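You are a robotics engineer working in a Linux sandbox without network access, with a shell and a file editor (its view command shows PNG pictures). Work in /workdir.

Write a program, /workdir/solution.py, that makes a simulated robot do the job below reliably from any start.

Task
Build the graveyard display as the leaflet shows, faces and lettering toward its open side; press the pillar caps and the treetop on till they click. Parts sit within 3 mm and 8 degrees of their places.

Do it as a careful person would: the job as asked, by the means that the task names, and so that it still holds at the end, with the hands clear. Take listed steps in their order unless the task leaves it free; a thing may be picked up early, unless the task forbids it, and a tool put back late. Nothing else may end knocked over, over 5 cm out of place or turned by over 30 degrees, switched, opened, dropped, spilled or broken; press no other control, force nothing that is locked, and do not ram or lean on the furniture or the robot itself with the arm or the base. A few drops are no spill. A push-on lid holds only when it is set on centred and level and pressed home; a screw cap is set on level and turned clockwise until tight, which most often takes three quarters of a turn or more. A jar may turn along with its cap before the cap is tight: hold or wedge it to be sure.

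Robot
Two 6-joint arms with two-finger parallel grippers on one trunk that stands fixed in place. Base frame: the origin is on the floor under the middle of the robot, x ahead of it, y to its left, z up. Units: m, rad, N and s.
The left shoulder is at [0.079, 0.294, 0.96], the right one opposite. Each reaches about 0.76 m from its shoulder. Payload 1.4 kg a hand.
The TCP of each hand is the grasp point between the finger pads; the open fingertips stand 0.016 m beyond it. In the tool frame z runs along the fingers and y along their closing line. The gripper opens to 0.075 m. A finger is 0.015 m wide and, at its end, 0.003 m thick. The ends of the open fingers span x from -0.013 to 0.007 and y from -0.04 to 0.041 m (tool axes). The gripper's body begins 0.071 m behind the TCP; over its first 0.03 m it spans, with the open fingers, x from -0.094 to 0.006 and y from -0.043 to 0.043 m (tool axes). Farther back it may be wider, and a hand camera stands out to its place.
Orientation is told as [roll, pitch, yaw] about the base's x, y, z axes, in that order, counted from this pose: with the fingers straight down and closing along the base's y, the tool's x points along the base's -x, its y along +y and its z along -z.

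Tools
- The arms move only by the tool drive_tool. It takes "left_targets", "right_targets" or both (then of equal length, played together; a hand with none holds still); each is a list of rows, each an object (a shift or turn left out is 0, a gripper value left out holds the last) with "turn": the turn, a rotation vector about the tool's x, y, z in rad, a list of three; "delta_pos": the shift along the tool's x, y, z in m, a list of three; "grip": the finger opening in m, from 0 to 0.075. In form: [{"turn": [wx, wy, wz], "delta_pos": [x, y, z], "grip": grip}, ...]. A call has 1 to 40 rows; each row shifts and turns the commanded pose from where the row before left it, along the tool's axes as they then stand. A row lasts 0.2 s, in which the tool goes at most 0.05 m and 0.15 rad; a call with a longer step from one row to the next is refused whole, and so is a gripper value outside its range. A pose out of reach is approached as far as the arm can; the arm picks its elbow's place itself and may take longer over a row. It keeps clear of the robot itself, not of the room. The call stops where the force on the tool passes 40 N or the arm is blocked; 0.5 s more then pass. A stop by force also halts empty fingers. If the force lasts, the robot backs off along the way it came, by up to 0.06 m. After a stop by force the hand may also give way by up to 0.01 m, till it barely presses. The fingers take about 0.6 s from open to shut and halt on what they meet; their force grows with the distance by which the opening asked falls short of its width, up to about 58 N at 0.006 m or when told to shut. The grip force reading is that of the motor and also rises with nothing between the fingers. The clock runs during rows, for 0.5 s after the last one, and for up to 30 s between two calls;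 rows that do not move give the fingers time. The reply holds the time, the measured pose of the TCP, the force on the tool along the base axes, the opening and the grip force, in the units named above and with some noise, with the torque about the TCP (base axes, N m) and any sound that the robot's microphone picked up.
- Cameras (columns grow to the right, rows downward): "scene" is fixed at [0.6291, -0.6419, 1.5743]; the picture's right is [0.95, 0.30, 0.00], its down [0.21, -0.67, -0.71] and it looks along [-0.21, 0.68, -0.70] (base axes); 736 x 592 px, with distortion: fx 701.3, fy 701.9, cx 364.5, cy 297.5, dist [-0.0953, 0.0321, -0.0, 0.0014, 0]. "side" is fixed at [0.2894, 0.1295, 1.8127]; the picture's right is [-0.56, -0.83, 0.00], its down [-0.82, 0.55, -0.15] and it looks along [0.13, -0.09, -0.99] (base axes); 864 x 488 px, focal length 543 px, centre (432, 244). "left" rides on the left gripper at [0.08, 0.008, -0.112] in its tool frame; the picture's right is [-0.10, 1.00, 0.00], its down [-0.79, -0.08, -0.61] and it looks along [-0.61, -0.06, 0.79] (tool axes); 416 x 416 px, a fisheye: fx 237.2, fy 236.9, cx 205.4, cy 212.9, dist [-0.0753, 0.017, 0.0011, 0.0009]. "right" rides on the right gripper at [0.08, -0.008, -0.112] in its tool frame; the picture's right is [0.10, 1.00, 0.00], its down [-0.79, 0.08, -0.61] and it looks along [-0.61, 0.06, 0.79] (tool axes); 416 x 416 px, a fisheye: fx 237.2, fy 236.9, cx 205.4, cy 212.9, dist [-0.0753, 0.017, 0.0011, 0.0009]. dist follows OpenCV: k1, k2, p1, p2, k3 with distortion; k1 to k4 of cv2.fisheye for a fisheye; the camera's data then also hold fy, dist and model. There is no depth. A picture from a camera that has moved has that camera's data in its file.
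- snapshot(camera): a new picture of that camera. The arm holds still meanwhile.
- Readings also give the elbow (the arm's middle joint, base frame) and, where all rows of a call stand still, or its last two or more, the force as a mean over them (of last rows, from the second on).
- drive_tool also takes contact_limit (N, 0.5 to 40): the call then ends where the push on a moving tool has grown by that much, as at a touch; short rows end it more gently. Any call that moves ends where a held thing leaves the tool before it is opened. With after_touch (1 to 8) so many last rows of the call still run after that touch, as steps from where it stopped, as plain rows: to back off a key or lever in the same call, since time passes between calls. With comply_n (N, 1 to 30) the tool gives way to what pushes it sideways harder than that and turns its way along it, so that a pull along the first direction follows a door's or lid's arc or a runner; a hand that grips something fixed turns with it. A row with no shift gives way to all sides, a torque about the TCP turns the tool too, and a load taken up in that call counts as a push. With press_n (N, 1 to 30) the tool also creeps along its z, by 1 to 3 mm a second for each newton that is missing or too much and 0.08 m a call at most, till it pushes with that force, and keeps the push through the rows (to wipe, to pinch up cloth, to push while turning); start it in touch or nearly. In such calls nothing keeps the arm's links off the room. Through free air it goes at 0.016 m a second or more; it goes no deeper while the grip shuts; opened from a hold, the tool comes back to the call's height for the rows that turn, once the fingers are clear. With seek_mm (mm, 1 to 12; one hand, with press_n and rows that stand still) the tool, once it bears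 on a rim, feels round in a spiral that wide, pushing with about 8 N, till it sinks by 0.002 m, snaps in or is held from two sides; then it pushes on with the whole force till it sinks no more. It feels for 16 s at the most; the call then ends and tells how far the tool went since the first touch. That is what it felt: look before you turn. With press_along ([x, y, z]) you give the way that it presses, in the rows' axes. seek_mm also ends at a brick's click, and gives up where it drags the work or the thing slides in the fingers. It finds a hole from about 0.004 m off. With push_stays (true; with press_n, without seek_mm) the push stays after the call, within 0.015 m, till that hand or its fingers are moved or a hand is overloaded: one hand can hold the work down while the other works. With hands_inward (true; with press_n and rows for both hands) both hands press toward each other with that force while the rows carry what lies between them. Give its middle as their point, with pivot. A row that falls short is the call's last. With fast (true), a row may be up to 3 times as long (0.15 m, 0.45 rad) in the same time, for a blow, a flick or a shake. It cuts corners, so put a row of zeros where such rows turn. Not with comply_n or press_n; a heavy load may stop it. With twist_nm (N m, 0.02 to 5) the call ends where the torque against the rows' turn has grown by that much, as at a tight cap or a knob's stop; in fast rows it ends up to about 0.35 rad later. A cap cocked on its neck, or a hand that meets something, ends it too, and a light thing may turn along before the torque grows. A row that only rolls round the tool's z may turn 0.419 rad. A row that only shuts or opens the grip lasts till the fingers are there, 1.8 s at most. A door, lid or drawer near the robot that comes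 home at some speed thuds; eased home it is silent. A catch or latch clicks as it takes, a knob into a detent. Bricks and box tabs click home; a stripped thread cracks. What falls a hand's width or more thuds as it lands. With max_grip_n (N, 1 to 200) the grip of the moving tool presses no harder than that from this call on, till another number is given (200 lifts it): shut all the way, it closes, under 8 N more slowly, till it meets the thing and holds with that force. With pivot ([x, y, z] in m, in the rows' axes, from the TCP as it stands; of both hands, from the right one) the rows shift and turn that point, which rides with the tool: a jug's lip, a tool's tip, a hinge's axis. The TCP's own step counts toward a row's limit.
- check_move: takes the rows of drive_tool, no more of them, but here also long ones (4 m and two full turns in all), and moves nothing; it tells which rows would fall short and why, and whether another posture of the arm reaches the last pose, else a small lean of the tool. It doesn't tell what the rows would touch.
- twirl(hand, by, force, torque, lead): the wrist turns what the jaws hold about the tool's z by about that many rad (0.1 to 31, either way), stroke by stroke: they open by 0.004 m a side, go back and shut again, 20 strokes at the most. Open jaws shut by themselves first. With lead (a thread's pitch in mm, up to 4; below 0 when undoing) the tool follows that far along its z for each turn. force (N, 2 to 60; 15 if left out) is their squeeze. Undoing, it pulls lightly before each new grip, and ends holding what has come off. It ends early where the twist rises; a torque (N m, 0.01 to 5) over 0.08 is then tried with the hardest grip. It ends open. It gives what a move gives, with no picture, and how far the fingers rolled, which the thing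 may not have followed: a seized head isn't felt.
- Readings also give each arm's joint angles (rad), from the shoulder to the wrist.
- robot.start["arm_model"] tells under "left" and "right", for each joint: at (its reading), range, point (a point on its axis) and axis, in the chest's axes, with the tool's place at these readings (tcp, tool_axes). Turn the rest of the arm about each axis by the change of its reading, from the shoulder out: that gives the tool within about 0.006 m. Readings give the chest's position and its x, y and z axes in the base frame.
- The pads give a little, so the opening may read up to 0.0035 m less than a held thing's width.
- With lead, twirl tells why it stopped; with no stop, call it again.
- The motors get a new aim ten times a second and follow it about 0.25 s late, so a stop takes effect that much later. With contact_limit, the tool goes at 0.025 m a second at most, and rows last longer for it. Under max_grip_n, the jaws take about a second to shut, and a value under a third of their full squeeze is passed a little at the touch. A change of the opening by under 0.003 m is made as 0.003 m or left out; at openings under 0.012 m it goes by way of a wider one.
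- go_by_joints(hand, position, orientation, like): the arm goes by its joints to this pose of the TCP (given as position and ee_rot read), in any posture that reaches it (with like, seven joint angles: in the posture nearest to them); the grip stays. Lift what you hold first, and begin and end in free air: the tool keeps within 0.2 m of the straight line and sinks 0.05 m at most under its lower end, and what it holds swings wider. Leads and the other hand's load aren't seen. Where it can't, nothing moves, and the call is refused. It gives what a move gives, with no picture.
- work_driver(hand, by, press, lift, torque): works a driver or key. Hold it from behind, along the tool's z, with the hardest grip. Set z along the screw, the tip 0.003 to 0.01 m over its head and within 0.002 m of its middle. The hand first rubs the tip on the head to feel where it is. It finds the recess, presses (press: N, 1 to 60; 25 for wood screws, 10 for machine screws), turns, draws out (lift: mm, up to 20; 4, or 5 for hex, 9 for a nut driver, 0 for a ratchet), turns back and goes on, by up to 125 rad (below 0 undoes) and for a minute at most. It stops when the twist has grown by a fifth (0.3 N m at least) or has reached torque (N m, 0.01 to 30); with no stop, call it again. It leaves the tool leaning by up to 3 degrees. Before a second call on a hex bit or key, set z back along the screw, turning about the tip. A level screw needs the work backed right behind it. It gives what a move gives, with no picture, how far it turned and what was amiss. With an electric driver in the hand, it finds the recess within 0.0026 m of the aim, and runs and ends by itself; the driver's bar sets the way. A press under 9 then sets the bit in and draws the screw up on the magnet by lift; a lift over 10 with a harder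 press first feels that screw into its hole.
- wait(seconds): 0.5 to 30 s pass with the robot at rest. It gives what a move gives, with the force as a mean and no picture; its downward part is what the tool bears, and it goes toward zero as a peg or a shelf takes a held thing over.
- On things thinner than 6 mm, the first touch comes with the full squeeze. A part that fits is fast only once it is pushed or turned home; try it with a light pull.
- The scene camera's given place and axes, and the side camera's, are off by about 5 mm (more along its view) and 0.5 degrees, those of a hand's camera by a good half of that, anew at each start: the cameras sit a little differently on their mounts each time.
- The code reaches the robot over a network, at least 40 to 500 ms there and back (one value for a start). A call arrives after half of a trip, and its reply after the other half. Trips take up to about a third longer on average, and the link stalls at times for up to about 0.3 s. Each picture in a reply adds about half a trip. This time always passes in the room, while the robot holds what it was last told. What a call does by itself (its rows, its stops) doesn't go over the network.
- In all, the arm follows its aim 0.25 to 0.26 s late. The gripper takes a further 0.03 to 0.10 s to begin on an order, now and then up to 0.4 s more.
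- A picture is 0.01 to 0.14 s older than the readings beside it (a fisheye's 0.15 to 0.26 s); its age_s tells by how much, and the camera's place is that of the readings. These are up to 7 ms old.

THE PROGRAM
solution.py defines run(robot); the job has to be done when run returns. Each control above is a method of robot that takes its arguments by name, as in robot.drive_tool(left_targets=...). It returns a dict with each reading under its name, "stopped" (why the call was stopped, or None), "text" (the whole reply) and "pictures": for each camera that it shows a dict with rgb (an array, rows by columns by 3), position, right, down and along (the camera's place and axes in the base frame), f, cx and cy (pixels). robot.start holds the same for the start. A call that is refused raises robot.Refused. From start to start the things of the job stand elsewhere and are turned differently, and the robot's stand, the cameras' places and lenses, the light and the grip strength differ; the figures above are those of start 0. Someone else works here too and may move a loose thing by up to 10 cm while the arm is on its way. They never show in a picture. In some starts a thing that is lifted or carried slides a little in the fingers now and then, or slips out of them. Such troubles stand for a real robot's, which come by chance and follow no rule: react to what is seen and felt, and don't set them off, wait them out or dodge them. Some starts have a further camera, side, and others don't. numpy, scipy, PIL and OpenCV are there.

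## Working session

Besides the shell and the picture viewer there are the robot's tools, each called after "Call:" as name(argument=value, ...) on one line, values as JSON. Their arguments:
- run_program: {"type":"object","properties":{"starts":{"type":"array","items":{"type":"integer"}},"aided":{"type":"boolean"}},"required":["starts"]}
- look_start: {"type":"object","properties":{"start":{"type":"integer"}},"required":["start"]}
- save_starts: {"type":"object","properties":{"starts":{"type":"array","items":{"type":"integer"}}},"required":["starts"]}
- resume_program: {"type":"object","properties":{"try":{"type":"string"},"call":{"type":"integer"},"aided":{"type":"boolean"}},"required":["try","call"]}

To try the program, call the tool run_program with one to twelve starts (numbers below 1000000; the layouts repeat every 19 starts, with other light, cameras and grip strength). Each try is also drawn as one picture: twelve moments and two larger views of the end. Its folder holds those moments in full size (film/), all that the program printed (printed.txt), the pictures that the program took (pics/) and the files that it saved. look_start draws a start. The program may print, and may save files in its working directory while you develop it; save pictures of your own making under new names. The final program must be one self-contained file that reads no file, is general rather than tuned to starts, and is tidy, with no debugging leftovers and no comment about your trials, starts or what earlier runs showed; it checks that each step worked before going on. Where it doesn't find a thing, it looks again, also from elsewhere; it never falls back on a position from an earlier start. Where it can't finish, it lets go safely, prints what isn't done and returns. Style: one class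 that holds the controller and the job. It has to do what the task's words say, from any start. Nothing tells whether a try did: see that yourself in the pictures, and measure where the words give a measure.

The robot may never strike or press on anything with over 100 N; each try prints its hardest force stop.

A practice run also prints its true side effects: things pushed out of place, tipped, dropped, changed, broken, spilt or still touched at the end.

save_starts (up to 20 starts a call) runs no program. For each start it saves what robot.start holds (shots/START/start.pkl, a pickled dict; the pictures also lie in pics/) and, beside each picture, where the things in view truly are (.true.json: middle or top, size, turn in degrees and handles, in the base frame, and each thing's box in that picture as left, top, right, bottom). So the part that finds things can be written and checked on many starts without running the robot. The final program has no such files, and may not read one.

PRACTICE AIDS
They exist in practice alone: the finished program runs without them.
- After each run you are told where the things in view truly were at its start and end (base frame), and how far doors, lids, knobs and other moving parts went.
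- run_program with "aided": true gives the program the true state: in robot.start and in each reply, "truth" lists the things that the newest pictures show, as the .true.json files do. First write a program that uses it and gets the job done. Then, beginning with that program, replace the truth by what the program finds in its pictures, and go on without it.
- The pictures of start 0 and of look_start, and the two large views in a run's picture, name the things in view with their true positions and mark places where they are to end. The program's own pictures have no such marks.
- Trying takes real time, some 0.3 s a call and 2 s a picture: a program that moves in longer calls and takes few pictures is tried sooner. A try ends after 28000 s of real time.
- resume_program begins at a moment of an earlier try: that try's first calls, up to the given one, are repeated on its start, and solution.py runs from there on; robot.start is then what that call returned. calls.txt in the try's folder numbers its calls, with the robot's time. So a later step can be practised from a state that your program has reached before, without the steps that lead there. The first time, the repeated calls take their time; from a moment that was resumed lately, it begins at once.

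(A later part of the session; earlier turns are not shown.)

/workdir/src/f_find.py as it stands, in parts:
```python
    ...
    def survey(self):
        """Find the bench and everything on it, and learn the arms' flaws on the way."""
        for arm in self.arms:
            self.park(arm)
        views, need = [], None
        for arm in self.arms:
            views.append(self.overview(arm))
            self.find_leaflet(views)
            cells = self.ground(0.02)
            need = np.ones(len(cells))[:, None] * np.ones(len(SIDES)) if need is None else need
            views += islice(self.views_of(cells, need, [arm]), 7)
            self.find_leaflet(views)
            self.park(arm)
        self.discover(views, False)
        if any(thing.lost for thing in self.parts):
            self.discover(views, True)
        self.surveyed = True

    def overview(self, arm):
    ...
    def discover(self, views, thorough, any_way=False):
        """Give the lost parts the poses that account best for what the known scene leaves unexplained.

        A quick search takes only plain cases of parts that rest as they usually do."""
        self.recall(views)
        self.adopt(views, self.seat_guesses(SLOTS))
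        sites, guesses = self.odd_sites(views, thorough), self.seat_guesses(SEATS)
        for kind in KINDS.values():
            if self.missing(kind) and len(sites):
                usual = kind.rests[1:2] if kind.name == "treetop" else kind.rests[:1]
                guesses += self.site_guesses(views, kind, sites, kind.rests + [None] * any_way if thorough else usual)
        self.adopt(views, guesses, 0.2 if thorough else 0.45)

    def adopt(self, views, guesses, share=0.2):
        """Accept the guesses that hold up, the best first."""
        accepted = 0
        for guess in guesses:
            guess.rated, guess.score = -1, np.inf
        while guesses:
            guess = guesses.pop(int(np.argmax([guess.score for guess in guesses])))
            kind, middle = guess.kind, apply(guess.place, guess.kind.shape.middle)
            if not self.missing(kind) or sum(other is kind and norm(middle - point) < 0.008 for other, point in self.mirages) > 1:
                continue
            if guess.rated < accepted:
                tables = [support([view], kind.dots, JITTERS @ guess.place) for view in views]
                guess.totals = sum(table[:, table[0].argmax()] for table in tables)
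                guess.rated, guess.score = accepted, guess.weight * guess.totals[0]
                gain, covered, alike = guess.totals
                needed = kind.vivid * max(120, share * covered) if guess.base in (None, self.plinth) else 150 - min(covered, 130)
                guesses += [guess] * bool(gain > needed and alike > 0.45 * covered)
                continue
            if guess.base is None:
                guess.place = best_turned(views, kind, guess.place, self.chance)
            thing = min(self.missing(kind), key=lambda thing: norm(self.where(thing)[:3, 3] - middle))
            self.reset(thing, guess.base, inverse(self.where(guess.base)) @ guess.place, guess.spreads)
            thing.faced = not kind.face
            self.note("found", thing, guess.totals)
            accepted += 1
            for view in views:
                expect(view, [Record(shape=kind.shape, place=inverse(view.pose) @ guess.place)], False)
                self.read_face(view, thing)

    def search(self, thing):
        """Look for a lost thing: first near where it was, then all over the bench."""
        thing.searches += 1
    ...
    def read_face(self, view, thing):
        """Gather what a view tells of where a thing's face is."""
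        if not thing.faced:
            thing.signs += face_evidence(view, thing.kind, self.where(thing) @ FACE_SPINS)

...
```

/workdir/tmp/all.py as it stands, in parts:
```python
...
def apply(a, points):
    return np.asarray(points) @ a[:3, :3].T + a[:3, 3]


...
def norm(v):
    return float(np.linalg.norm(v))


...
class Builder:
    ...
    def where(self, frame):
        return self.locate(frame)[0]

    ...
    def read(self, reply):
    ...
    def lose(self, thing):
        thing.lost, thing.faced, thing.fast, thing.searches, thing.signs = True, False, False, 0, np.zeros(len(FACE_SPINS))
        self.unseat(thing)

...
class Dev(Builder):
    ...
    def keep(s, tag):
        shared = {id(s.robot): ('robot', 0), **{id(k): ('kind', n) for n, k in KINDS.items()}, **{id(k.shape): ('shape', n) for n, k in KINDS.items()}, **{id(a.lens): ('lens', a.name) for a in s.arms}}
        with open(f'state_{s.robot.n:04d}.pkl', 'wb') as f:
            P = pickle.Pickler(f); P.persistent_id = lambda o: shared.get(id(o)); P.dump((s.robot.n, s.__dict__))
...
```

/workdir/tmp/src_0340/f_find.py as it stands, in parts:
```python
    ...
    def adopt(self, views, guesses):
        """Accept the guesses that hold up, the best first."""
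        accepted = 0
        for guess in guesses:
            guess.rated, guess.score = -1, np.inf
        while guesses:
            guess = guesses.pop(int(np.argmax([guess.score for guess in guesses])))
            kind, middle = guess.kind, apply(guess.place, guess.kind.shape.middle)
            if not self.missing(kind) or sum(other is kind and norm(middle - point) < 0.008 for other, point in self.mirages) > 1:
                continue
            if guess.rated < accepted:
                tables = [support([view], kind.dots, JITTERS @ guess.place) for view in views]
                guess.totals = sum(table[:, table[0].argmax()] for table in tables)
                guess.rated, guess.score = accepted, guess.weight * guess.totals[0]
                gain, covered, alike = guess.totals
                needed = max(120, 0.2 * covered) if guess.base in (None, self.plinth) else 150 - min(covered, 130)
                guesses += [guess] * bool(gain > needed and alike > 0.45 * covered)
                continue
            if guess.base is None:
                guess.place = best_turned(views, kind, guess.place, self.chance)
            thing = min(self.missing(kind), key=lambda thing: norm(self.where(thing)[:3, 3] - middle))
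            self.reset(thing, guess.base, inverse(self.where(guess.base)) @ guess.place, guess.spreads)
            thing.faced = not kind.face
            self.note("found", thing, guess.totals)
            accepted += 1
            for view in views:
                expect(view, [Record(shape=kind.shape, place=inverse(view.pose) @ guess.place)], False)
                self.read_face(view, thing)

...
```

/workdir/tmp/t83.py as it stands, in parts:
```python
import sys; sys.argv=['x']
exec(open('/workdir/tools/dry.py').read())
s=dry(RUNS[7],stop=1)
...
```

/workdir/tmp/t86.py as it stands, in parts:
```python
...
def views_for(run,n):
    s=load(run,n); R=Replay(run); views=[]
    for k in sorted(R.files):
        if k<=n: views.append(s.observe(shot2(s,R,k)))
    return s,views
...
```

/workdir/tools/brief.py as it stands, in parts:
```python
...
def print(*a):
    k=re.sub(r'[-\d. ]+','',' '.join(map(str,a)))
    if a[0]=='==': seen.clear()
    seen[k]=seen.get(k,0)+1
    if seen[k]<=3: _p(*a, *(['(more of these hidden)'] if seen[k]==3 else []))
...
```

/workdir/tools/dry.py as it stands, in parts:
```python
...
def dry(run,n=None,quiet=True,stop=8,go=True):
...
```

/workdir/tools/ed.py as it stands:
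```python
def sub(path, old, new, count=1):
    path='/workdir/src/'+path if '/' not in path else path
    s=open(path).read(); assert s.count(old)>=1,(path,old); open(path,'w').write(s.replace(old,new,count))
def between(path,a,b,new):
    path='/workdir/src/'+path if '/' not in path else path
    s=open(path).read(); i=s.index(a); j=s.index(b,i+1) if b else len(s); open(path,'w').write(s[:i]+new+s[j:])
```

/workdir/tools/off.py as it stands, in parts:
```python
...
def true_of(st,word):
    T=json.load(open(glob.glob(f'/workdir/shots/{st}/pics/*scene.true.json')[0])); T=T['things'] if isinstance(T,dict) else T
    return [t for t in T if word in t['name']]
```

```bash
cd /workdir; cat src/i_job.py; cat tools/dry.py; cat tmp/t88.py; cat tools/dev.py; cat tmp/main.py; cat tools/mk.sh
```

```text
    # ------------------------------------------------------------ moving the plinth within reach

    def hardship(self, places):
        """For poses of the plinth: how hard the arms would find it to fill the open seats."""
        roots = np.array([arm.root.place[:2, 3] for arm in self.arms])
        fetching = (np.maximum(np.linalg.norm(roots - self.where(self.rack)[:2, 3], axis=1) - 0.56, 0) / 0.05) ** 2
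        total = np.zeros(len(places))
        for seat in SEATS:
            if self.done(seat):
                continue
            if seat.kind.name == "fence":
                strains = [self.strain(arm, (places @ seat.place)[:, None] @ FENCE_HOLDS)[1].min(1) for arm in self.arms]
                total += np.minimum(np.min(strains + (fetching - fetching.min())[:, None], 0), 30)
            else:
                distances = np.linalg.norm((places @ seat.place)[:, None, :2, 3] - roots, axis=-1).min(1)
                total += (np.maximum(distances - (0.5 if seat.clicks else 0.54), 0) / (0.04 if seat.clicks else 0.06)) ** 2
        return total

    def better_place(self):
        """A shift of the plinth that is worth making and the parts in its way, or None."""
        here, bench = self.where(self.plinth), self.where(self.rack)
        now = self.hardship(here[None])[0]
        if now < (12 if self.drags else 5):
            return None
        grid = np.stack(np.meshgrid(np.arange(-0.03, 0.42, 0.01), np.arange(-0.175, 0.02, 0.01), [0]), -1).reshape(-1, 3)
        shifts = (apply(bench, grid) - here[:3, 3]) * [1, 1, 0]
        places = np.array([shifted(here, shift) for shift in shifts])
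        corners = (inverse(bench) @ places) @ np.array([(x * MM, y * MM, 0, 1) for x, y in CORNERS.values()]).T
        costs = self.hardship(places) + 6 * np.linalg.norm(shifts, axis=1) + (np.maximum(-0.225 - corners[:, 1].min(1), 0) / 0.015) ** 4
        shifts, costs = shifts[costs < now], costs[costs < now]
        ways = np.linspace(0, 1, 7)[:, None, None, None] * (shifts @ here[:3, :3])[:, None, :2]
        blockers = []
        for thing in self.things:
            points = thinned(apply(inverse(here) @ self.where(thing), thing.kind.points)[:, :2], 0.012)
            if thing is self.leaflet:
                points = apply(inverse(here) @ self.where(thing), np.linspace((-0.21, 0, 0), (0.21, 0, 0), 30))[:, :2]
            if thing.lost or thing is self.plinth or thing.parent is self.plinth:
                continue
            room = np.abs(points - ways).max(-1).min(-1) - 0.084
            if thing in self.parts and thing.parent is None:
                blocking = (room.min(0) < np.minimum(0.012, room[0] - 0.002)) | (room[-1] < 0.012)
                blockers.append((thing, blocking))
                costs = costs + 0.7 * blocking
            else:
                costs = costs + np.where(room.min(0) < np.minimum(0.008, room[0] - 0.001), np.inf, 0)
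        if not len(costs) or costs.min() > now - 2:
            return None
        best = costs.argmin()
        self.note("drag", shifts[best] * 1e3, now, costs[best], [thing.kind.name for thing, blocking in blockers if blocking[best]])
        return shifts[best], [thing for thing, blocking in blockers if blocking[best]]

    def drag(self, shift):
        """Slide the plinth, holding it by two free pegs or by a part that stands in a square pocket."""
        self.busy, options = self.plinth, []
        riders = [thing for thing in self.things if thing is self.plinth or thing.parent is self.plinth]
        carriers = {name for seat in SEATS if seat.name in self.seated for name in seat.on}
        for handle in [self.plinth] + [thing for name, thing in self.seated.items() if name not in carriers
                                       and thing.kind.name in ("mound", "headstone", "pillar")]:
            grasps = grasp_table(handle.kind)
            station = self.source_station(handle, grasps)
            station.costs += self.make_station(grasps, shifted(station.place, shift)).costs
            station.checked = np.isinf(station.costs)
            for index, arm in enumerate(self.arms):
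                self.check_station(station, grasps, index, np.zeros(len(grasps.costs)), self.obstacles([handle]))
                costs = np.where(station.checked[index], station.costs[index], np.inf)
                for choice in zip(*np.unravel_index(np.argsort(costs, None)[:5], costs.shape)):
                    move = make_move(arm, grasps, *choice)
                    move.thing, move.cost = handle, costs[choice]
                    postures = self.strain(arm, (shifted(station.place, shift) @ move.grasp)[None])[0]
                    if np.isfinite(move.cost) and self.room_for(arm, postures, move.opening, self.obstacles(riders))[0] > 2 * MM:
                        options.append(move)
        if not options:
            raise RuntimeError("the plinth cannot be brought within reach")
        move = min(options, key=lambda move: move.cost)
        self.note("handle", move.thing.kind.name, move.arm.name, move.cost, move.width * 1e3)
        self.pinch(move.thing, move)
        arm, start = move.arm, self.where(move.arm)
        self.glide(arm, shifted(start, shift), 4 + int(norm(shift) / 0.008), 1, free=False)
        place = self.where(arm) @ inverse(start) @ self.where(self.plinth)
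        self.reset(self.plinth, None, pose((*place[:2, 3], TABLE), rot_z(yaw_of(place))), (2, 2, 0, 0, 0, 2))
        self.release(arm, move.opening)
        self.drags += 1
        self.need_plinth(self.snapshot(arm))

    # ------------------------------------------------------------ the job

    def done(self, seat):
        thing = self.seated.get(seat.name)
        if thing and seat.name == "treetop":
            return thing.fast and norm((thing.place[:3, 3] - seat.place[:3, 3])[:2]) < 2.5 * MM
        return bool(thing)

    def take_stock(self):
        """Count the parts as seated that sit in their seats."""
        for seat in SEATS:
            thing = self.occupant(seat)
            if (seat.name not in self.seated and thing and self.sits(thing, seat) and all(name in self.seated for name in seat.on)
                    and (thing.fast or seat.kind.name != "cap")):
                self.attach(thing, self.plinth)
                self.seated[seat.name] = thing

    def audit(self):
        """Look at the display from several sides and count out the parts that do not sit as they should."""
        seats = [seat for seat in SEATS if seat.name in self.seated]
        middles = np.array([apply(self.where(self.seated[seat.name]), seat.kind.shape.middle) for seat in seats])
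        votes = Counter()
        for view in islice(self.views_of(middles + Z * 0.012, np.ones((len(seats), len(SIDES))), self.arms, 0.18), 4):
            for seat in seats:
                thing = self.seated.get(seat.name)
                if thing:
                    expect(view, self.scene(view, self.parts))
                    whole = self.in_sight(view, thing)
                    expect(view, self.scene(view, [thing]))
                    if self.in_sight(view, thing) > max(150, 0.6 * whole):
                        self.loosen(thing, (0.3, 0.3, 0.3, 0.7, 0.7, 2))
                        votes[seat.name] += 1 if self.track(view, thing, (2, 2, 3, 4, 4, 10)) else -1
        carriers = {name for seat in seats for name in seat.on}
        for seat in seats:
            thing = self.seated.get(seat.name)
            if thing:
                self.note("placed", thing, seat, self.sits(thing, seat), votes[seat.name])
            if thing and not thing.fast and seat.name not in carriers:
                if votes[seat.name] < 0:
                    self.lose(thing)
                elif not self.sits(thing, seat):
                    self.unseat(thing)

    def fill(self, seat):
        """Make the next move toward filling a seat."""
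        things = [arm.held for arm in self.arms if arm.held] or [
            thing for thing in self.parts if thing.kind is seat.kind and not thing.lost and thing not in self.seated.values()]
        if not things:
            raise RuntimeError(f"no {seat.kind.name} is to be found")
        if not things[0].faced and things[0].parent not in self.arms:
            self.busy = things[0]
            self.inspect(things[0])
        if things[0].faced:
            spins = FACE_SPINS[::3] if seat.name == "treetop" else FACE_SPINS[:1]
            self.carry(things, self.seat_pose(seat) @ spins, seat)
        else:
            spots = self.free_spots(things[0], self.obstacles(things))
            self.carry(things, [pose((x, y, TABLE), rot_z(yaw * DEG)) for x, y in spots for yaw in (-110, -90, -70)])

    def step(self):
        """Do the next thing that the job needs. Tells whether there was any."""
        self.busy, self.reserved = None, []
        held = [arm.held for arm in self.arms if arm.held]
        if not self.surveyed:
            self.survey()
            return True
        if self.plinth.lost:
            self.search(self.plinth)
            return True
        self.take_stock()
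        seat = next((seat for seat in SEATS if not self.done(seat)), None)
        stage = "whole" if seat is None else "inside" if seat.kind.name == "pillar" else None
        lost = [thing for thing in self.parts if thing.lost and thing.searches < (4 if seat and thing.kind is seat.kind else 2)]
        strays = [thing for thing in self.parts if not thing.lost and thing not in self.seated.values() and not held
                  and np.all(np.abs(apply(self.relate(self.plinth, thing)[0], thing.shape.middle)[:2]) < 0.09)]
        patience = len(self.seated) + sum(thing.failures for thing in self.parts)
        better = seat and self.plinth.failures < 3 + patience and self.better_place()
        if better:
            swept = [apply(shifted(self.where(self.plinth), k * better[0]), self.plinth.shape.solids[0].corners) for k in (0, 1)]
            self.reserved = [make_obstacle(model([solid(np.vstack(swept) / MM, "grass")]), np.eye(4), 0.012)]
        if held and (better or seat is None or held[0].kind is not seat.kind or held[0].setbacks > 1 and held[0].setbacks % 3 != 1):
            self.carry(held)
        elif lost and not held:
            self.search(min(lost, key=lambda thing: thing.searches))
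        elif stage and stage not in self.audited and not held:
            self.audit()
            if all(self.done(other) for other in SEATS[:SEATS.index(seat) if seat else None]):
                self.audited.add(stage)
        elif seat is None:
            return False
        elif any(thing.kind is not seat.kind for thing in strays):
            self.carry([thing for thing in strays if thing.kind is not seat.kind][:1])
        elif better and better[1]:
            self.carry(better[1])
        elif better:
            self.drag(better[0])
        elif seat.name in self.seated:
            self.press_treetop(seat)
        else:
            self.fill(seat)
        return True

    def build(self):
        """Work until the display stands, or until too much has gone wrong."""
        troubles, shaken = 0, False
        for _ in range(160):
            self.note("keep", "")
            try:
                if shaken:
                    shaken = False
                    for arm in self.arms:
                        self.retreat(arm)
                if not self.step():
                    break
            except Exception as trouble:
                self.note("trouble", trouble)
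                troubles, shaken = troubles + 1, True
                if self.busy:
                    self.busy.failures += 1
                    self.busy.setbacks += 1
                if troubles > 30:
                    break
        self.finish()

    def finish(self):
        """Let go, draw both hands clear and say what is not done."""
        for arm in self.arms:
            if arm.held:
                lowest = apply(self.where(arm.held), arm.held.shape.corners)[:, 2].min()
                self.glide(arm, shifted(self.where(arm), Z * (TABLE - lowest)), 12, free=False, contact_limit=8)
                self.release(arm, arm.gap + OPENING)
            self.retreat(arm)
        for arm in self.arms:
            self.park(arm)
        undone = [seat.name for seat in SEATS if not self.done(seat)]
        print("Not done: " + ", ".join(undone) + "." if undone else "The graveyard display is built.")
exec(open('/workdir/tools/off.py').read())
os.chdir('/workdir/tmp/out')
class Dry(Dev):
    quiet=True
    def follow(s,arm,path,rest=0,free=True,**o):
        arm.angles=arm.command=path[-1]; s.robot.n+=1
        if o.get('grip') is not None: arm.gap=o['grip']
        return {'stopped':None}
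    def send(s,arm,commands,grip=None,**o):
        if grip is not None: arm.gap=grip or s.width
    def pinch(s,thing,move): s.width=move.width; Builder.pinch(s,thing,move)
    def snapshot(s,arm): return None
    def track(s,*a): return True
    def track_held(s,*a): pass
    def watch_plinth(s,v): return True
    def notice_gaps(s,v): pass
    def inspect(s,t):
        if t.signs[36]>t.signs[0]+.3 and t.kind.name=='headstone': t.place=t.place@FACE_SPINS[36]
        t.faced=True
    def audit(s): pass
    def search(s,t): t.searches+=1
    def keep(s,tag): pass
    def click(s,*a): return True
    def insert(s,thing,seat,move):
        arm=move.arm; goal=s.seat_pose(seat)@pose(rotation=s.seat_pose(seat)[:3,:3].T@(move.tool@inverse(move.held))[:3,:3])@inverse(thing.place)
        s.travel(arm,shifted(goal,Z*(seat.depth+HOVER))); s.check_room(arm,goal,move.width,[thing]); s.glide(arm,goal); thing.fast=seat.kind.name=='cap'
    def note(s,what,*a):
        if what=='trouble':
            s.log.append((str(a[0]) if type(a[0]) is RuntimeError else __import__('traceback').format_exc(-3))+':'+(s.busy.kind.name if s.busy else ''))
            if len(s.log)>s.stop: raise KeyboardInterrupt
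        if what=='plan': s.costs.append((a[1],a[2].cost))
        if what in('plan','trouble','drag','handle','fork') and not s.quiet: Dev.note(s,what,*a)
def dry(run,n=None,quiet=True,stop=8,go=True):
    fs=sorted(glob.glob(f'/workdir/runs/{run}/state_*.pkl')); f=[x for x in fs if int(x[-8:-4])>=25][0] if n is None else [x for x in fs if int(x[-8:-4])<=n][-1]
    s=restored(Dry,NoRobot(),f); s.quiet,s.log,s.costs,s.stop,s.surveyed=quiet,[],[],stop,True
    for a in s.arms: a.doubt=DRIFT
    for t in s.things: t.failures=0 if n is None else t.failures; t.setbacks=0
    if not go: return s
    t0=time.process_time()
    try: s.build()
    except KeyboardInterrupt: print('gave up at',next(x.name for x in SEATS if not s.done(x)))
    print(run,'moves',len(s.costs),'drags',s.drags,'cpu %.0f'%(time.process_time()-t0),dict(Counter(s.log)),[(n,round(float(c))) for n,c in s.costs if c>4],flush=True)
    return s
RUNS={0:'037_start0',1:'037_start1',2:'037_start2',5:'037_start5',7:'033_start7',9:'037_start9',13:'037_start13',15:'033_start15'}
def why(s,t,st=None,top=6):
    g=grasp_table(t.kind); st=st or s.source_station(t,g); obs=s.obstacles([t]); names=['beam','furn']+[x.kind.name for x in s.things if x is not t and not x.lost]
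    print(t.kind.name,f1(st.place[:3,3]*1e3),'up',f1(st.place[2,:3]),'yaw %.0f'%(yaw_of(st.place)/DEG),'hopeful',np.isfinite(st.costs).sum((1,2)))
    for i,arm in enumerate(s.arms):
        I=np.argwhere(np.isfinite(st.costs[i])); I=I[s.chance.permutation(len(I))[:400]]; rows=[]
        for f,v in I:
            T=st.place@g.tools[f,v]; P,strain=s.strain(arm,approaches(T[None],st.rise)[:,0]); rows.append((s.room_for(arm,P,g.openings[f,v],obs).min()-9*np.isinf(strain.max()),f,v,T,P,strain))
        rows.sort(key=lambda r:-r[0]); seen=set()
        for r,f,v,T,P,strain in rows:
            k=(round(lean_of(T),1),round(np.arctan2(T[1,2],T[0,2]),1))
            if k in seen or len(seen)>=top: continue
            seen.add(k); own=s.room_for(arm,P,g.openings[f,v],[])
            print('  ',arm.name,'tilt %.0f bear %.0f z%.0f'%(180-lean_of(T)/DEG,np.arctan2(T[1,2],T[0,2])/DEG,apply(g.held[f,v],g.spots[f])[2]*1e3),'strain %.1f %.1f'%(strain[0],strain.max()),'tab %.1f'%(own.min()*1e3),[(n,round(float(q.min())*1e3),int(q.argmin())) for n,o in zip(names,obs) for q in [s.room_for(arm,P,g.openings[f,v],[o])] if q.min()<min(own.min()-1e-4,.003)][:3])
def route_why(s,arm,goal,gap):
    other=s.other(arm); names=['beam','furn']+[x.kind.name for x in s.things if x is not arm.held and not x.lost]+['other']
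    obs=s.obstacles([arm.held])+[s.arm_obstacle(other,s.posture(other),other.gap,0.03)]; load=apply(arm.held.place,arm.held.kind.points) if arm.held else None
    for nm,q in (('start',s.posture(arm)),('goal',goal)):
        T=arm.root.place@arm_frames(arm.side,q)[6]; own=s.room_for(arm,q[None],gap,[],False,load,.03)[0]
        print('   ',arm.name,nm,f1(T[:3,3]*1e3),'tilt %.0f'%(180-lean_of(T)/DEG),q.round(2),'held' if arm.held else '','gap %.0f own %.0f'%(gap*1e3,own*1e3),[(n,round(float(r)*1e3)) for n,o in zip(names,obs) for r in s.room_for(arm,q[None],gap,[o],False,load,.03) if r<min(own,.02)-1e-4])
def _route(s,arm,goal,gap,strictness):
    r=Builder.route(s,arm,goal,gap,strictness)
    if r is None and strictness<.31: route_why(s,arm,goal,gap)
    return r
Dry.route=_route
if __name__=='__main__' and 'dry.py' in sys.argv[0]:
    for k in [int(x) for x in sys.argv[1:] if x!='v'] or RUNS: dry(RUNS[k],quiet='v' not in sys.argv)
import sys; A=sys.argv[1:]; sys.argv=['x']
exec(open('/workdir/tmp/t86.py').read())
ALL={18:('039_start18',36),10:('038_start10',38),3:('038_start3',36),17:('039_start17',36),0:('037_start0',36),2:('037_start2',36),1:('037_start1',36),13:('037_start13',36),5:('037_start5',36),9:('037_start9',36),6:('038_start6',36),12:('039_start12',36)}
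for st in map(int,A):
    run,n=ALL[st]; n=[x for x in [int(f[-8:-4]) for f in sorted(glob.glob(f'/workdir/runs/{run}/state_*'))] if x>25][0]
    s,views=views_for(run,n); old={id(t):(t.lost,s.where(t)) for t in s.parts}
    for t in s.parts:
        if t.parent is None: s.lose(t)
    log=[]; s.note=lambda w,*a: log.append((a[0],a[1])) if w=='found' else None
    t0=time.process_time(); s.discover(views,False); k=len(log); t1=time.process_time()
    if any(t.lost for t in s.parts): s.discover(views,True)
    out=[]
    for i,(t,g) in enumerate(log):
        lost,T=old[id(t)]; moved_=norm(apply(s.where(t),t.shape.middle)-apply(T,t.shape.middle))
        if i>=k or lost or moved_>.004: out.append(f"{'2nd ' if i>=k else ''}{t.kind.name} up{s.where(t)[2,2]:.1f} yaw{yaw_of(s.where(t))/DEG:.0f} g{g[0]/g[1]:.2f} {'new' if lost else 'moved %.0f'%(moved_*1e3)}")
    print(st,'cpu %.0f %.0f'%(t1-t0,time.process_time()-t1),out,'lost',[t.kind.name for t in s.parts if t.lost],'doll yaw',true_of(st,'doll')[0]['yaw'],flush=True)


# ======================= dev harness
import pickle, os, time, resource
np.set_printoptions(precision=2, suppress=True, linewidth=200)
D6 = np.array([1e3] * 3 + [1 / DEG] * 3)
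def extra(r): return [l for l in r['text'].split('\n') if not (l.startswith(('left_', 'right_', 'chest', 't:', 'drive_tool t', 'wait t', 'go_by_joints t', 'stops so far')) or 'joints allow' in l)]
def show(im, s=4, g=0.7):
    im = (255 * (np.clip(im, 0, 255) / 255.) ** g).astype(np.uint8)[::-1, ::-1, ::-1]
    return cv2.resize(im, None, fx=s, fy=s, interpolation=cv2.INTER_CUBIC if s >= 1 else cv2.INTER_AREA)
def trio(v, c, s=3):
    b = c.box; return np.hstack([show(v.image[b[1]:b[3], b[0]:b[2]], s), show(c.painting, s), show(128 + 3 * c.error * v.usable[b[1]:b[3], b[0]:b[2], None], s, 1)])
class Tap:
    def __init__(s, robot): s.r = robot; s.start = robot.start; s.Refused = robot.Refused; s.n = 0; s.truth = robot.start.get('truth'); s.t = 0; s.pic = None
    def __getattr__(s, name):
        f = getattr(s.r, name)
        def g(**k):
            r = f(**k); s.n += 1; s.t = r.get('t', s.t)
            if r.get('truth'): s.truth = r['truth']
            if name == 'snapshot': s.pic = r['pictures'][k['camera']]
            return r
        return g
NAMES = {'plinth': 'plinth', 'yellow': 'yellow pumpkin', 'orange': 'orange pumpkin', 'mound': 'mound', 'cross': 'cross', 'headstone': 'headstone', 'doll': 'doll', 'ghost': 'ghost', 'trunk': 'trunk', 'pillar': 'pillar', 'fence': 'fence'}
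def truths(T):
    T = T['things'] if isinstance(T, dict) else T
    return [([v for k, v in NAMES.items() if k in t['name']][0], pose([*t['centre'][:2], t['centre'][2] - t['size'][2] / 2], rot_z(t['yaw'] * DEG))) for t in T]
MIDS = {'yellow pumpkin': (0, 0, .012), 'orange pumpkin': (0, 0, .0145), 'doll': (0, -.0025, .0225), 'ghost': (0, 0, .0195)}
def f1(a): return '[' + ' '.join('%.1f' % x for x in np.ravel(a)) + ']'
class Dev(Builder):
    pics = True
    def __init__(s, robot): Builder.__init__(s, Tap(robot))
    def follow(s, arm, path, rest=0, free=True, **o):
        a0, c0 = arm.angles.copy(), arm.command.copy(); s.sent = []
        r = Builder.follow(s, arm, path, rest, free, **o)
        with open('moves.pkl', 'ab') as f: pickle.dump(dict(n=s.robot.n, side=arm.side, a0=a0, c0=c0, path=np.array(path), sent=np.array(s.sent), a1=arm.angles.copy(), c1=arm.command.copy(), rest=rest, free=free, stopped=r['stopped'], force=arm.force, held=bool(arm.held)), f)
        s.sent = []
        return r
    def send(s, arm, commands, grip=None, **o): s.sent = getattr(s, 'sent', []) + list(commands); return Builder.send(s, arm, commands, grip, **o)
    def put(s, k, T, sp): t = [t for t in s.all(k) if t.lost][0]; s.reset(t, None, T, sp); t.faced = True; return t
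    def from_truth(s):
        for k, T in truths(s.robot.truth):
            T[2, 3] = TABLE + (.004 if k in ('fence', 'cross', 'trunk') else 0)
            if k == 'doll': T = T @ pose((0, .0025, 0))
            s.put(k, T, [2, 2, .1, .06, .06, 1] if k != 'plinth' else [1, 1, .01, .01, .01, .6])
        f = s.all('fence'); P = np.mean([t.place for t in f], 0); P = pose([*P[:2, 3], TABLE], f[0].place[:3, :3] @ rot_z(np.pi * (f[0].place[1, 0] > 0))); s.put('rack', P, [2, 2, .1, .06, .06, 1])
        s.put('stand', P @ pose((.3885, .003, 0)), [2, 2, .1, .06, .06, 1]); s.put('leaflet', P @ pose((.19, .105, 0)), [1] * 6)
    def all(s, k): return [t for t in s.things if t.kind.name == k]
    def say(s, *a): print(s.robot.n, *a)
    def bearing(s, arm, p): d = np.asarray(p)[:2] - arm_root(arm.side)[:2, 3]; return np.arctan2(d[1], d[0])

    def note(s, what, *a):
        if what == 'track':
            v, t, f = a
            s.say(' ', t.kind.name, f'q{f.misfit:.2f} s{f.surprise:.1f} b{f.backing:.2f}' if f else 'none', s.err(t), *(['held', f1(t.place[:3, 3] * 1e3)] if t is v.arm.held else []))
            if f and s.pics: b = f.copy.box; cv2.imwrite(f'{s.robot.n:03d}_{t.kind.name.split()[0]}.png', trio(v, f.copy, min(3, 300 / max(b[2] - b[0], b[3] - b[1]))))
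        elif what == 'reply':
            e = extra(a[0])
            if e or a[0]['stopped']: s.say('  !', a[0]['stopped'], e)
        elif what == 'gap': s.say('GAP', a[0].kind.name, f1(s.where(a[0])[:3, 3] * 1e3), f'{a[1]:.0f}/{a[2]:.0f}')
        elif what == 'landed': s.say('  landed', f1(a[0] * D6), f1(a[1].force))
        elif what == 'grip': s.say(f'  grip {a[0].gap*1e3:.1f} of {a[1].width*1e3:.1f}, {a[0].squeeze} N')
        elif what in ('try', 'down', 'hover'): s.say(' ', what, f1(a[0] * 1e3 - [0, 0, a[2].depth * 1e3 * (what != 'down')]), 'aside', f1(a[1][:2] * 1e3), 'F', a[3].force[2])
        elif what == 'placed':
            d = difference(s.relate(s.plinth, a[0])[0], a[1].place) * D6; d[5] = wrap(d[5], 360 / a[0].kind.turns); s.say('PLACED', a[1].name, f1(d), *a[2:])
        elif what == 'found': s.say('FOUND', a[0].kind.name, f1(s.where(a[0])[:3, 3] * 1e3), 'up', f1(s.where(a[0])[2, :3]), 'yaw %.0f' % (yaw_of(s.where(a[0])) / DEG), f1(a[1]), s.err(a[0]))
        elif what == 'plan':
            t, name, m = a
            s.say(f'PLAN t{s.robot.t:.0f} cpu{time.process_time():.0f}', name + ('' if t.kind.name in name else ':' + t.kind.name), f1(s.where(t)[:2, 3] * 1e3), *([m.arm.name, f'cost {m.cost:.1f} to {m.seat.name if m.seat else f1(m.goal[:2,3]*1e3)} tilts {180-lean_of(s.where(t) @ m.grasp)/DEG:.0f} {180-lean_of(m.tool)/DEG:.0f} w{m.width*1e3:.0f} z{apply(m.held,m.spot)[2]*1e3:.0f} lean {m.leaning}'] if m else ['NONE']))
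        elif what == 'keep': s.keep(a[0])
        elif what == 'trouble': s.say('TROUBLE', a[0] if type(a[0]) is RuntimeError else 'BUG ' + __import__('traceback').format_exc(-4))
        else: s.say(what.upper() if what in ('trouble', 'drag', 'faced', 'audit') else '  ' + what, *[f1(x) if isinstance(x, np.ndarray) else '%.2f' % x if isinstance(x, float) else x for x in a])
    def err(s, t):
        T = s.robot.truth; T = T['things'] if isinstance(T, dict) else T or []
        C = [np.array(x['centre']) for x in T if t.kind.name.split()[0] in x['name']]; P = [np.array(x['centre']) for x in T if 'plinth' in x['name']]
        if P: s.true_plinth = P[0]
        if not C or not hasattr(s, 'true_plinth') or t is s.plinth: return ''
        c = apply(s.where(t), MIDS.get(t.kind.name, t.shape.middle)) - apply(s.where(s.plinth), [0, 0, .0135]) + s.true_plinth + [0, 0, .0005]
        return 'err' + f1((c - min(C, key=lambda x: norm(x - c))) * 1e3)
    def keep(s, tag):
        shared = {id(s.robot): ('robot', 0), **{id(k): ('kind', n) for n, k in KINDS.items()}, **{id(k.shape): ('shape', n) for n, k in KINDS.items()}, **{id(a.lens): ('lens', a.name) for a in s.arms}}
        with open(f'state_{s.robot.n:04d}.pkl', 'wb') as f:
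            P = pickle.Pickler(f); P.persistent_id = lambda o: shared.get(id(o)); P.dump((s.robot.n, s.__dict__))
def restored(cls, robot, path):
    s = cls.__new__(cls); U = pickle.Unpickler(open(path, 'rb')); run = os.path.dirname(path); tap = Tap(robot); L = {}
    def load(k):
        if k[0] == 'lens':
            if k[1] not in L: L[k[1]] = make_lens(pickle.load(open(run + '/lenses.pkl', 'rb'))[k[1]])
            return L[k[1]]
        return tap if k[0] == 'robot' else KINDS[k[1]] if k[0] == 'kind' else KINDS[k[1]].shape
    U.persistent_load = load; tap.n, d = U.load(); s.__dict__.update(d)
    if robot.start.get('t'): __import__('shutil').copy(run + '/lenses.pkl', 'lenses.pkl')
    return s
def begin(robot):
    pickle.dump({c: robot.start['pictures'][c] for c in ('left', 'right')}, open('lenses.pkl', 'wb')); return Dev(robot)
def run(robot):
    import traceback
    s=begin(robot); s.pics=False
    try: s.build()
    except Exception: print(traceback.format_exc(-3))
    s.say('END t',s.robot.t,'cpu %.0f'%time.process_time(),'mem',resource.getrusage(0).ru_maxrss//1000)
    print('\n'*3000)
#!/bin/bash
cd /workdir; (echo "import os; os.environ['OPENBLAS_NUM_THREADS']='1'"; cat src/[a-y]_*.py tools/dev.py $1) > /workdir/solution.py; python -m pyflakes solution.py 2>/dev/null | grep -i undefined; python -c "import ast;ast.parse(open('/workdir/solution.py').read())"
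```

```bash
cd /workdir; sed -i 's/0.2 if thorough else 0.45)/0.2 if thorough else 0.6)/' src/f_find.py; python - <<'E'
import re
s=open('/workdir/tools/dry.py').read()
s=s.replace("RUNS={0:'037_start0',1:'037_start1',2:'037_start2',5:'037_start5',7:'033_start7',9:'037_start9',13:'037_start13',15:'033_start15'}",
"RUNS={0:'037_start0',1:'037_start1',2:'037_start2',5:'037_start5',7:'033_start7',9:'037_start9',13:'037_start13',**{k:f'038_start{k}' for k in (3,4,6,8,10,11)},**{k:f'039_start{k}' for k in (12,14,15,16,17,18)}}")
open('/workdir/tools/dry.py','w').write(s)
E
cat tools/off.py | head -40; cat tmp/t86.py; for k in 4 8; do ls runs/038_start$k/state_*; done; ls runs/039_start15/state_*; (python tmp/t88.py 18 10 3 17 0 2 > tmp/o1.txt 2>&1 &); python tmp/t88.py 1 13 5 9 6 12 > tmp/o2.txt 2>&1; sleep 20; cat tmp/o1.txt tmp/o2.txt
```

```text
# offline: exec(open('tools/off.py').read()); s=load('034_start1')
import os,glob,sys
os.environ['OPENBLAS_NUM_THREADS']='1'
exec(compile(''.join(open(f).read() for f in sorted(glob.glob('/workdir/src/[a-y]_*.py'))+['/workdir/tools/dev.py']),'/workdir/tmp/all.py','exec'))
open('/workdir/tmp/all.py','w').write(''.join(open(f).read() for f in sorted(glob.glob('/workdir/src/[a-y]_*.py'))+['/workdir/tools/dev.py']))
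class NoRobot:
    start={}
    class Refused(Exception): pass
def load(run,n=None):
    fs=sorted(glob.glob(f'/workdir/runs/{run}/state_*.pkl')); f=fs[-1] if n is None else [x for x in fs if int(x[-8:-4])<=n][-1]
    print(f); return restored(Dev,NoRobot(),f)
import json
class Replay:
    """Gives the recorded pictures of a run by call number."""
    start={}
    class Refused(Exception): pass
    def __init__(s,run):
        d='/workdir/runs/'+run; snaps=[int(l.split()[0]) for l in open(d+'/calls.txt') if 'snapshot' in l]
        fs=[f for f in sorted(glob.glob(d+'/pics/*.png')) if '/000_' not in f and '_end' not in f]
        s.files=dict(zip(snaps[-len(fs):],fs)); s.at=0
    def snapshot(s,camera):
        f=s.files[s.at]; p=json.load(open(f[:-4]+'.json')); p['rgb']=cv2.imread(f)[...,::-1]; s.last=p
        if 'centre' in p: p['cx'],p['cy']=p['centre']
        return {'pictures':{camera:p}}
def shot(s,R,arm,n):
    s.robot.r=R; R.at=n; s.robot.n=n-1; return s.snapshot(arm)
def shot2(s,R,n):
    R.at=n; name='left' if 'left' in R.files[n] else 'right'; arm=s.arms[name=='right']; p=R.snapshot(name)['pictures'][name]
    arm.position=(inverse(arm_root(arm.side)) @ given_pose(p) @ inverse(CAMERA_MOUNTS[arm.side]))[:3,3]; arm.gap=.075; arm.way=np.zeros(6); s.wander(arm,.3); return shot(s,R,arm,n)
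def true_of(st,word):
    T=json.load(open(glob.glob(f'/workdir/shots/{st}/pics/*scene.true.json')[0])); T=T['things'] if isinstance(T,dict) else T
    return [t for t in T if word in t['name']]
exec(open('/workdir/tools/off.py').read())
os.chdir('/workdir/tmp/out')
Dev.note=lambda s,*a:None
def views_for(run,n):
    s=load(run,n); R=Replay(run); views=[]
    for k in sorted(R.files):
        if k<=n: views.append(s.observe(shot2(s,R,k)))
    return s,views
if __name__=='__main__' and 't86' in sys.argv[0]:
  ims=[]
  for run,st,n in (('039_start18',18,36),('038_start10',10,38),('038_start3',3,36),('039_start17',17,36)):
    s,views=views_for(run,n); s.recall(views); d=true_of(st,'doll')[0]; P=true_of(st,'plinth')[0]
    c=np.array(d['centre'])-P['centre']+s.where(s.plinth)[:3,3]; c[2]=TABLE
    sites=s.odd_sites(views); print(run,'doll at',f1(c*1e3),'in leaflet',f1(apply(inverse(s.where(s.leaflet)),c)*1e3),'sites',len(sites),'nearest',f1(np.sort(np.linalg.norm(sites-c,axis=1))[:2]*1e3))
    kind=KINDS['doll']; T=climb(views,kind.dots,pose(c,rot_z(d['yaw']*DEG))[None],sliding(4,10),s.chance); print('  true support',f1(support(views,kind.dots,T)))
    pts=T[0,:3,3][None]+Z*GROUND_RISE; row=[]
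    for v in views:
        px,di,cl=glimpse(v,apply(inverse(v.pose),pts).T)
        if cl[0]: row.append((round(float(di[0]),2),round(float(v.explained[px[0]]),2),round(float(v.bare[px[0]]),2)))
    print('  ',row)
runs/038_start4/state_0000.pkl
runs/038_start4/state_0029.pkl
runs/038_start4/state_0066.pkl
runs/038_start8/state_0000.pkl
runs/038_start8/state_0035.pkl
runs/038_start8/state_0071.pkl
runs/039_start15/state_0000.pkl
runs/039_start15/state_0009.pkl
runs/039_start15/state_0046.pkl
/workdir/runs/039_start18/state_0036.pkl
18 cpu 3 4 ['cap up1.0 yaw37 g0.78 moved 418', '2nd doll up1.0 yaw-96 g0.37 new', '2nd pillar up1.0 yaw6 g0.25 moved 1'] lost [] doll yaw -107.0
/workdir/runs/038_start10/state_0038.pkl
10 cpu 3 7 ['2nd headstone up1.0 yaw92 g0.51 moved 2', '2nd doll up1.0 yaw-57 g0.18 new'] lost [] doll yaw -59.0
/workdir/runs/038_start3/state_0036.pkl
3 cpu 3 4 ['cap up1.0 yaw10 g0.72 moved 331', '2nd doll up1.0 yaw-53 g0.26 new'] lost ['pillar'] doll yaw -49.0
/workdir/runs/039_start17/state_0036.pkl
17 cpu 3 5 ['2nd doll up1.0 yaw-140 g0.20 new', '2nd cap up1.0 yaw25 g0.73 moved 1'] lost [] doll yaw -144.0
/workdir/runs/037_start0/state_0036.pkl
0 cpu 3 4 ['cap up1.0 yaw17 g0.68 moved 280', '2nd doll up1.0 yaw-50 g0.33 new', '2nd pillar up1.0 yaw-172 g0.34 moved 2'] lost [] doll yaw -45.0
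/workdir/runs/037_start2/state_0036.pkl
2 cpu 3 8 ['2nd headstone up0.0 yaw-32 g0.58 moved 1', '2nd doll up1.0 yaw134 g0.38 moved 1', '2nd pillar up1.0 yaw-12 g0.56 moved 1'] lost [] doll yaw 135.0
/workdir/runs/037_start1/state_0036.pkl
1 cpu 3 3 ['2nd treetop up0.1 yaw-92 g0.79 moved 1'] lost [] doll yaw 9.0
/workdir/runs/037_start13/state_0036.pkl
13 cpu 3 2 ['cap up1.0 yaw45 g0.78 moved 55', 'cap up1.0 yaw-8 g0.68 moved 260', '2nd pillar up1.0 yaw127 g0.52 moved 1'] lost ['pillar'] doll yaw -3.0
/workdir/runs/037_start5/state_0036.pkl
5 cpu 3 5 ['2nd headstone up1.0 yaw-147 g0.58 moved 1'] lost [] doll yaw -24.0
/workdir/runs/037_start9/state_0036.pkl
9 cpu 3 4 ['headstone up1.0 yaw42 g0.65 moved 356', '2nd doll up1.0 yaw-34 g0.39 moved 0', '2nd pillar up1.0 yaw-25 g0.23 moved 359'] lost [] doll yaw -30.0
/workdir/runs/038_start6/state_0036.pkl
6 cpu 3 4 ['2nd treetop up0.1 yaw-47 g0.83 moved 1', '2nd pillar up1.0 yaw38 g0.56 moved 1'] lost [] doll yaw -155.0
/workdir/runs/039_start12/state_0036.pkl
12 cpu 3 7 ['2nd doll up1.0 yaw-82 g0.38 moved 1', '2nd mound up1.0 yaw-9 g0.57 moved 1', '2nd pillar up1.0 yaw12 g0.56 moved 1', '2nd pillar up1.0 yaw74 g0.37 moved 1'] lost [] doll yaw -76.0
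```

```bash
cd /workdir; PYTHONPATH=tools python - <<'E'
from ed import *
f='src/f_find.py'
sub(f,'''        self.discover(views, False)
        if any(thing.lost for thing in self.parts):
            self.discover(views, True)
        self.surveyed = True
''','''        for thing, share in self.discover(views, False):
            if thing.parent is None and share < 0.6:
                self.lose(thing)
        if any(thing.lost for thing in self.parts):
            self.discover(views, True)
        self.surveyed = True
''')
sub(f,'''        A quick search takes only plain cases of parts that rest as they usually do."""''','''        A quick search thinks only of parts that rest as they usually do."""''')
sub(f,'''        self.adopt(views, guesses, 0.2 if thorough else 0.6)

    def adopt(self, views, guesses, share=0.2):
        """Accept the guesses that hold up, the best first."""
        accepted = 0
''','''        return self.adopt(views, guesses)

    def adopt(self, views, guesses):
        """Accept the guesses that hold up, the best first. Gives the parts found, and how plainly each shows."""
        accepted = []
''')
sub(f,'''guess.rated < accepted:''','''guess.rated < len(accepted):''')
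sub(f,'''guess.rated, guess.score = accepted, guess.weight''','''guess.rated, guess.score = len(accepted), guess.weight''')
sub(f,'''max(120, share * covered)''','''max(120, 0.2 * covered)''')
sub(f,'''            accepted += 1
''','''            accepted.append((thing, guess.totals[0] / guess.totals[1] / kind.vivid))
''')
sub(f,'''                self.read_face(view, thing)

    def search''','''                self.read_face(view, thing)
        return accepted

    def search''')
E
cat > tmp/t88.py <<'E'
import sys; A=sys.argv[1:]; sys.argv=['x']
exec(open('/workdir/tmp/t86.py').read())
ALL={**{k:f'037_start{k}' for k in (0,1,2,5,9,13)},**{k:f'038_start{k}' for k in (3,4,6,8,10,11)},**{k:f'039_start{k}' for k in (12,14,15,16,17,18)},7:'033_start7'}
os.makedirs('/workdir/runs/fixed',exist_ok=True)
for st in map(int,A):
    run=ALL[st]; ns=[int(f[-8:-4]) for f in sorted(glob.glob(f'/workdir/runs/{run}/state_*'))]; n=ns[-1] if st in (4,8,15) else [x for x in ns if x>25][0]
    s,views=views_for(run,n); views=views[-16:]
    for t in s.parts:
        t.setbacks=0
        if t.parent is None: s.lose(t)
    t0=time.process_time(); first=s.discover(views,False)
    for t,sh in first:
        if t.parent is None and sh<.6: s.lose(t)
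    t1=time.process_time(); second=s.discover(views,True) if any(t.lost for t in s.parts) else []
    P=np.array(true_of(st,'plinth')[0]['centre']); out=[]
    for t in s.parts:
        if t.lost: out.append('LOST '+t.kind.name); continue
        c=apply(s.where(t),t.shape.middle)-s.where(s.plinth)[:3,3]+P; C=true_of(st,t.kind.name.split()[0])
        if C:
            e=min(norm((c-x['centre'])[:2]) for x in C)
            if e>.012 or s.where(t)[2,2]<.9: out.append(f'{t.kind.name} err {e*1e3:.0f} up{s.where(t)[2,2]:.1f}')
        else:
            near=min((norm((c-x['centre'])[:2]),x['name']) for x in true_of(st,''))
            if near[0]<.02 or (s.where(t)[2,2]<.9)!=(t.kind.name=='treetop'): out.append(f'{t.kind.name} on {near[1]} up{s.where(t)[2,2]:.1f}')
    print(st,'cpu %.0f %.0f'%(t1-t0,time.process_time()-t1),out,'2nd',[(t.kind.name[:4],round(float(x),2)) for t,x in second],flush=True)
    d=f'/workdir/runs/fixed{st}'; os.makedirs(d,exist_ok=True); os.chdir(d); s.robot.n=36; s.__dict__.pop('note',None); s.keep(''); __import__('shutil').copy(f'/workdir/runs/{run}/lenses.pkl','.')
E
(python tmp/t88.py 18 10 3 17 0 2 4 8 15 7 2>&1 | grep -v ^/work > tmp/o1.txt &); python tmp/t88.py 1 13 5 9 6 12 11 14 16 2>&1 | grep -v ^/work > tmp/o2.txt ; sleep 40; cat tmp/o1.txt tmp/o2.txt
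```

```text
18 cpu 3 6 [] 2nd [('doll', 0.74), ('pill', 0.49), ('cap', 0.81)]
10 cpu 3 7 [] 2nd [('head', 0.51), ('doll', 0.35)]
3 cpu 3 4 [] 2nd [('doll', 0.54), ('pill', 0.51)]
17 cpu 3 5 [] 2nd [('doll', 0.42), ('cap', 0.73)]
0 cpu 3 4 [] 2nd [('pill', 0.57), ('doll', 0.66)]
2 cpu 3 10 ['headstone err 2 up0.0', 'cap on fence panel up-0.4'] 2nd [('head', 0.59), ('doll', 0.75), ('pill', 0.55), ('cap', 0.53)]
4 cpu 3 7 [] 2nd [('pill', 0.56), ('tree', 0.79), ('pill', 0.59), ('doll', 0.6)]
8 cpu 3 1 [] 2nd [('pill', 0.57)]
15 cpu 3 0 [] 2nd []
7 cpu 3 4 [] 2nd [('head', 0.55)]
1 cpu 3 3 [] 2nd [('tree', 0.79)]
13 cpu 3 2 [] 2nd [('pill', 0.56), ('pill', 0.51)]
5 cpu 3 4 [] 2nd [('head', 0.59)]
9 cpu 3 8 [] 2nd [('head', 0.55), ('doll', 0.78), ('pill', 0.54)]
6 cpu 3 4 [] 2nd [('tree', 0.83), ('pill', 0.56)]
12 cpu 3 7 [] 2nd [('doll', 0.77), ('moun', 0.57), ('pill', 0.57), ('pill', 0.37)]
11 cpu 3 1 [] 2nd [('pill', 0.54)]
14 cpu 3 1 [] 2nd [('pill', 0.53)]
16 cpu 3 1 [] 2nd [('pill', 0.51)]
```

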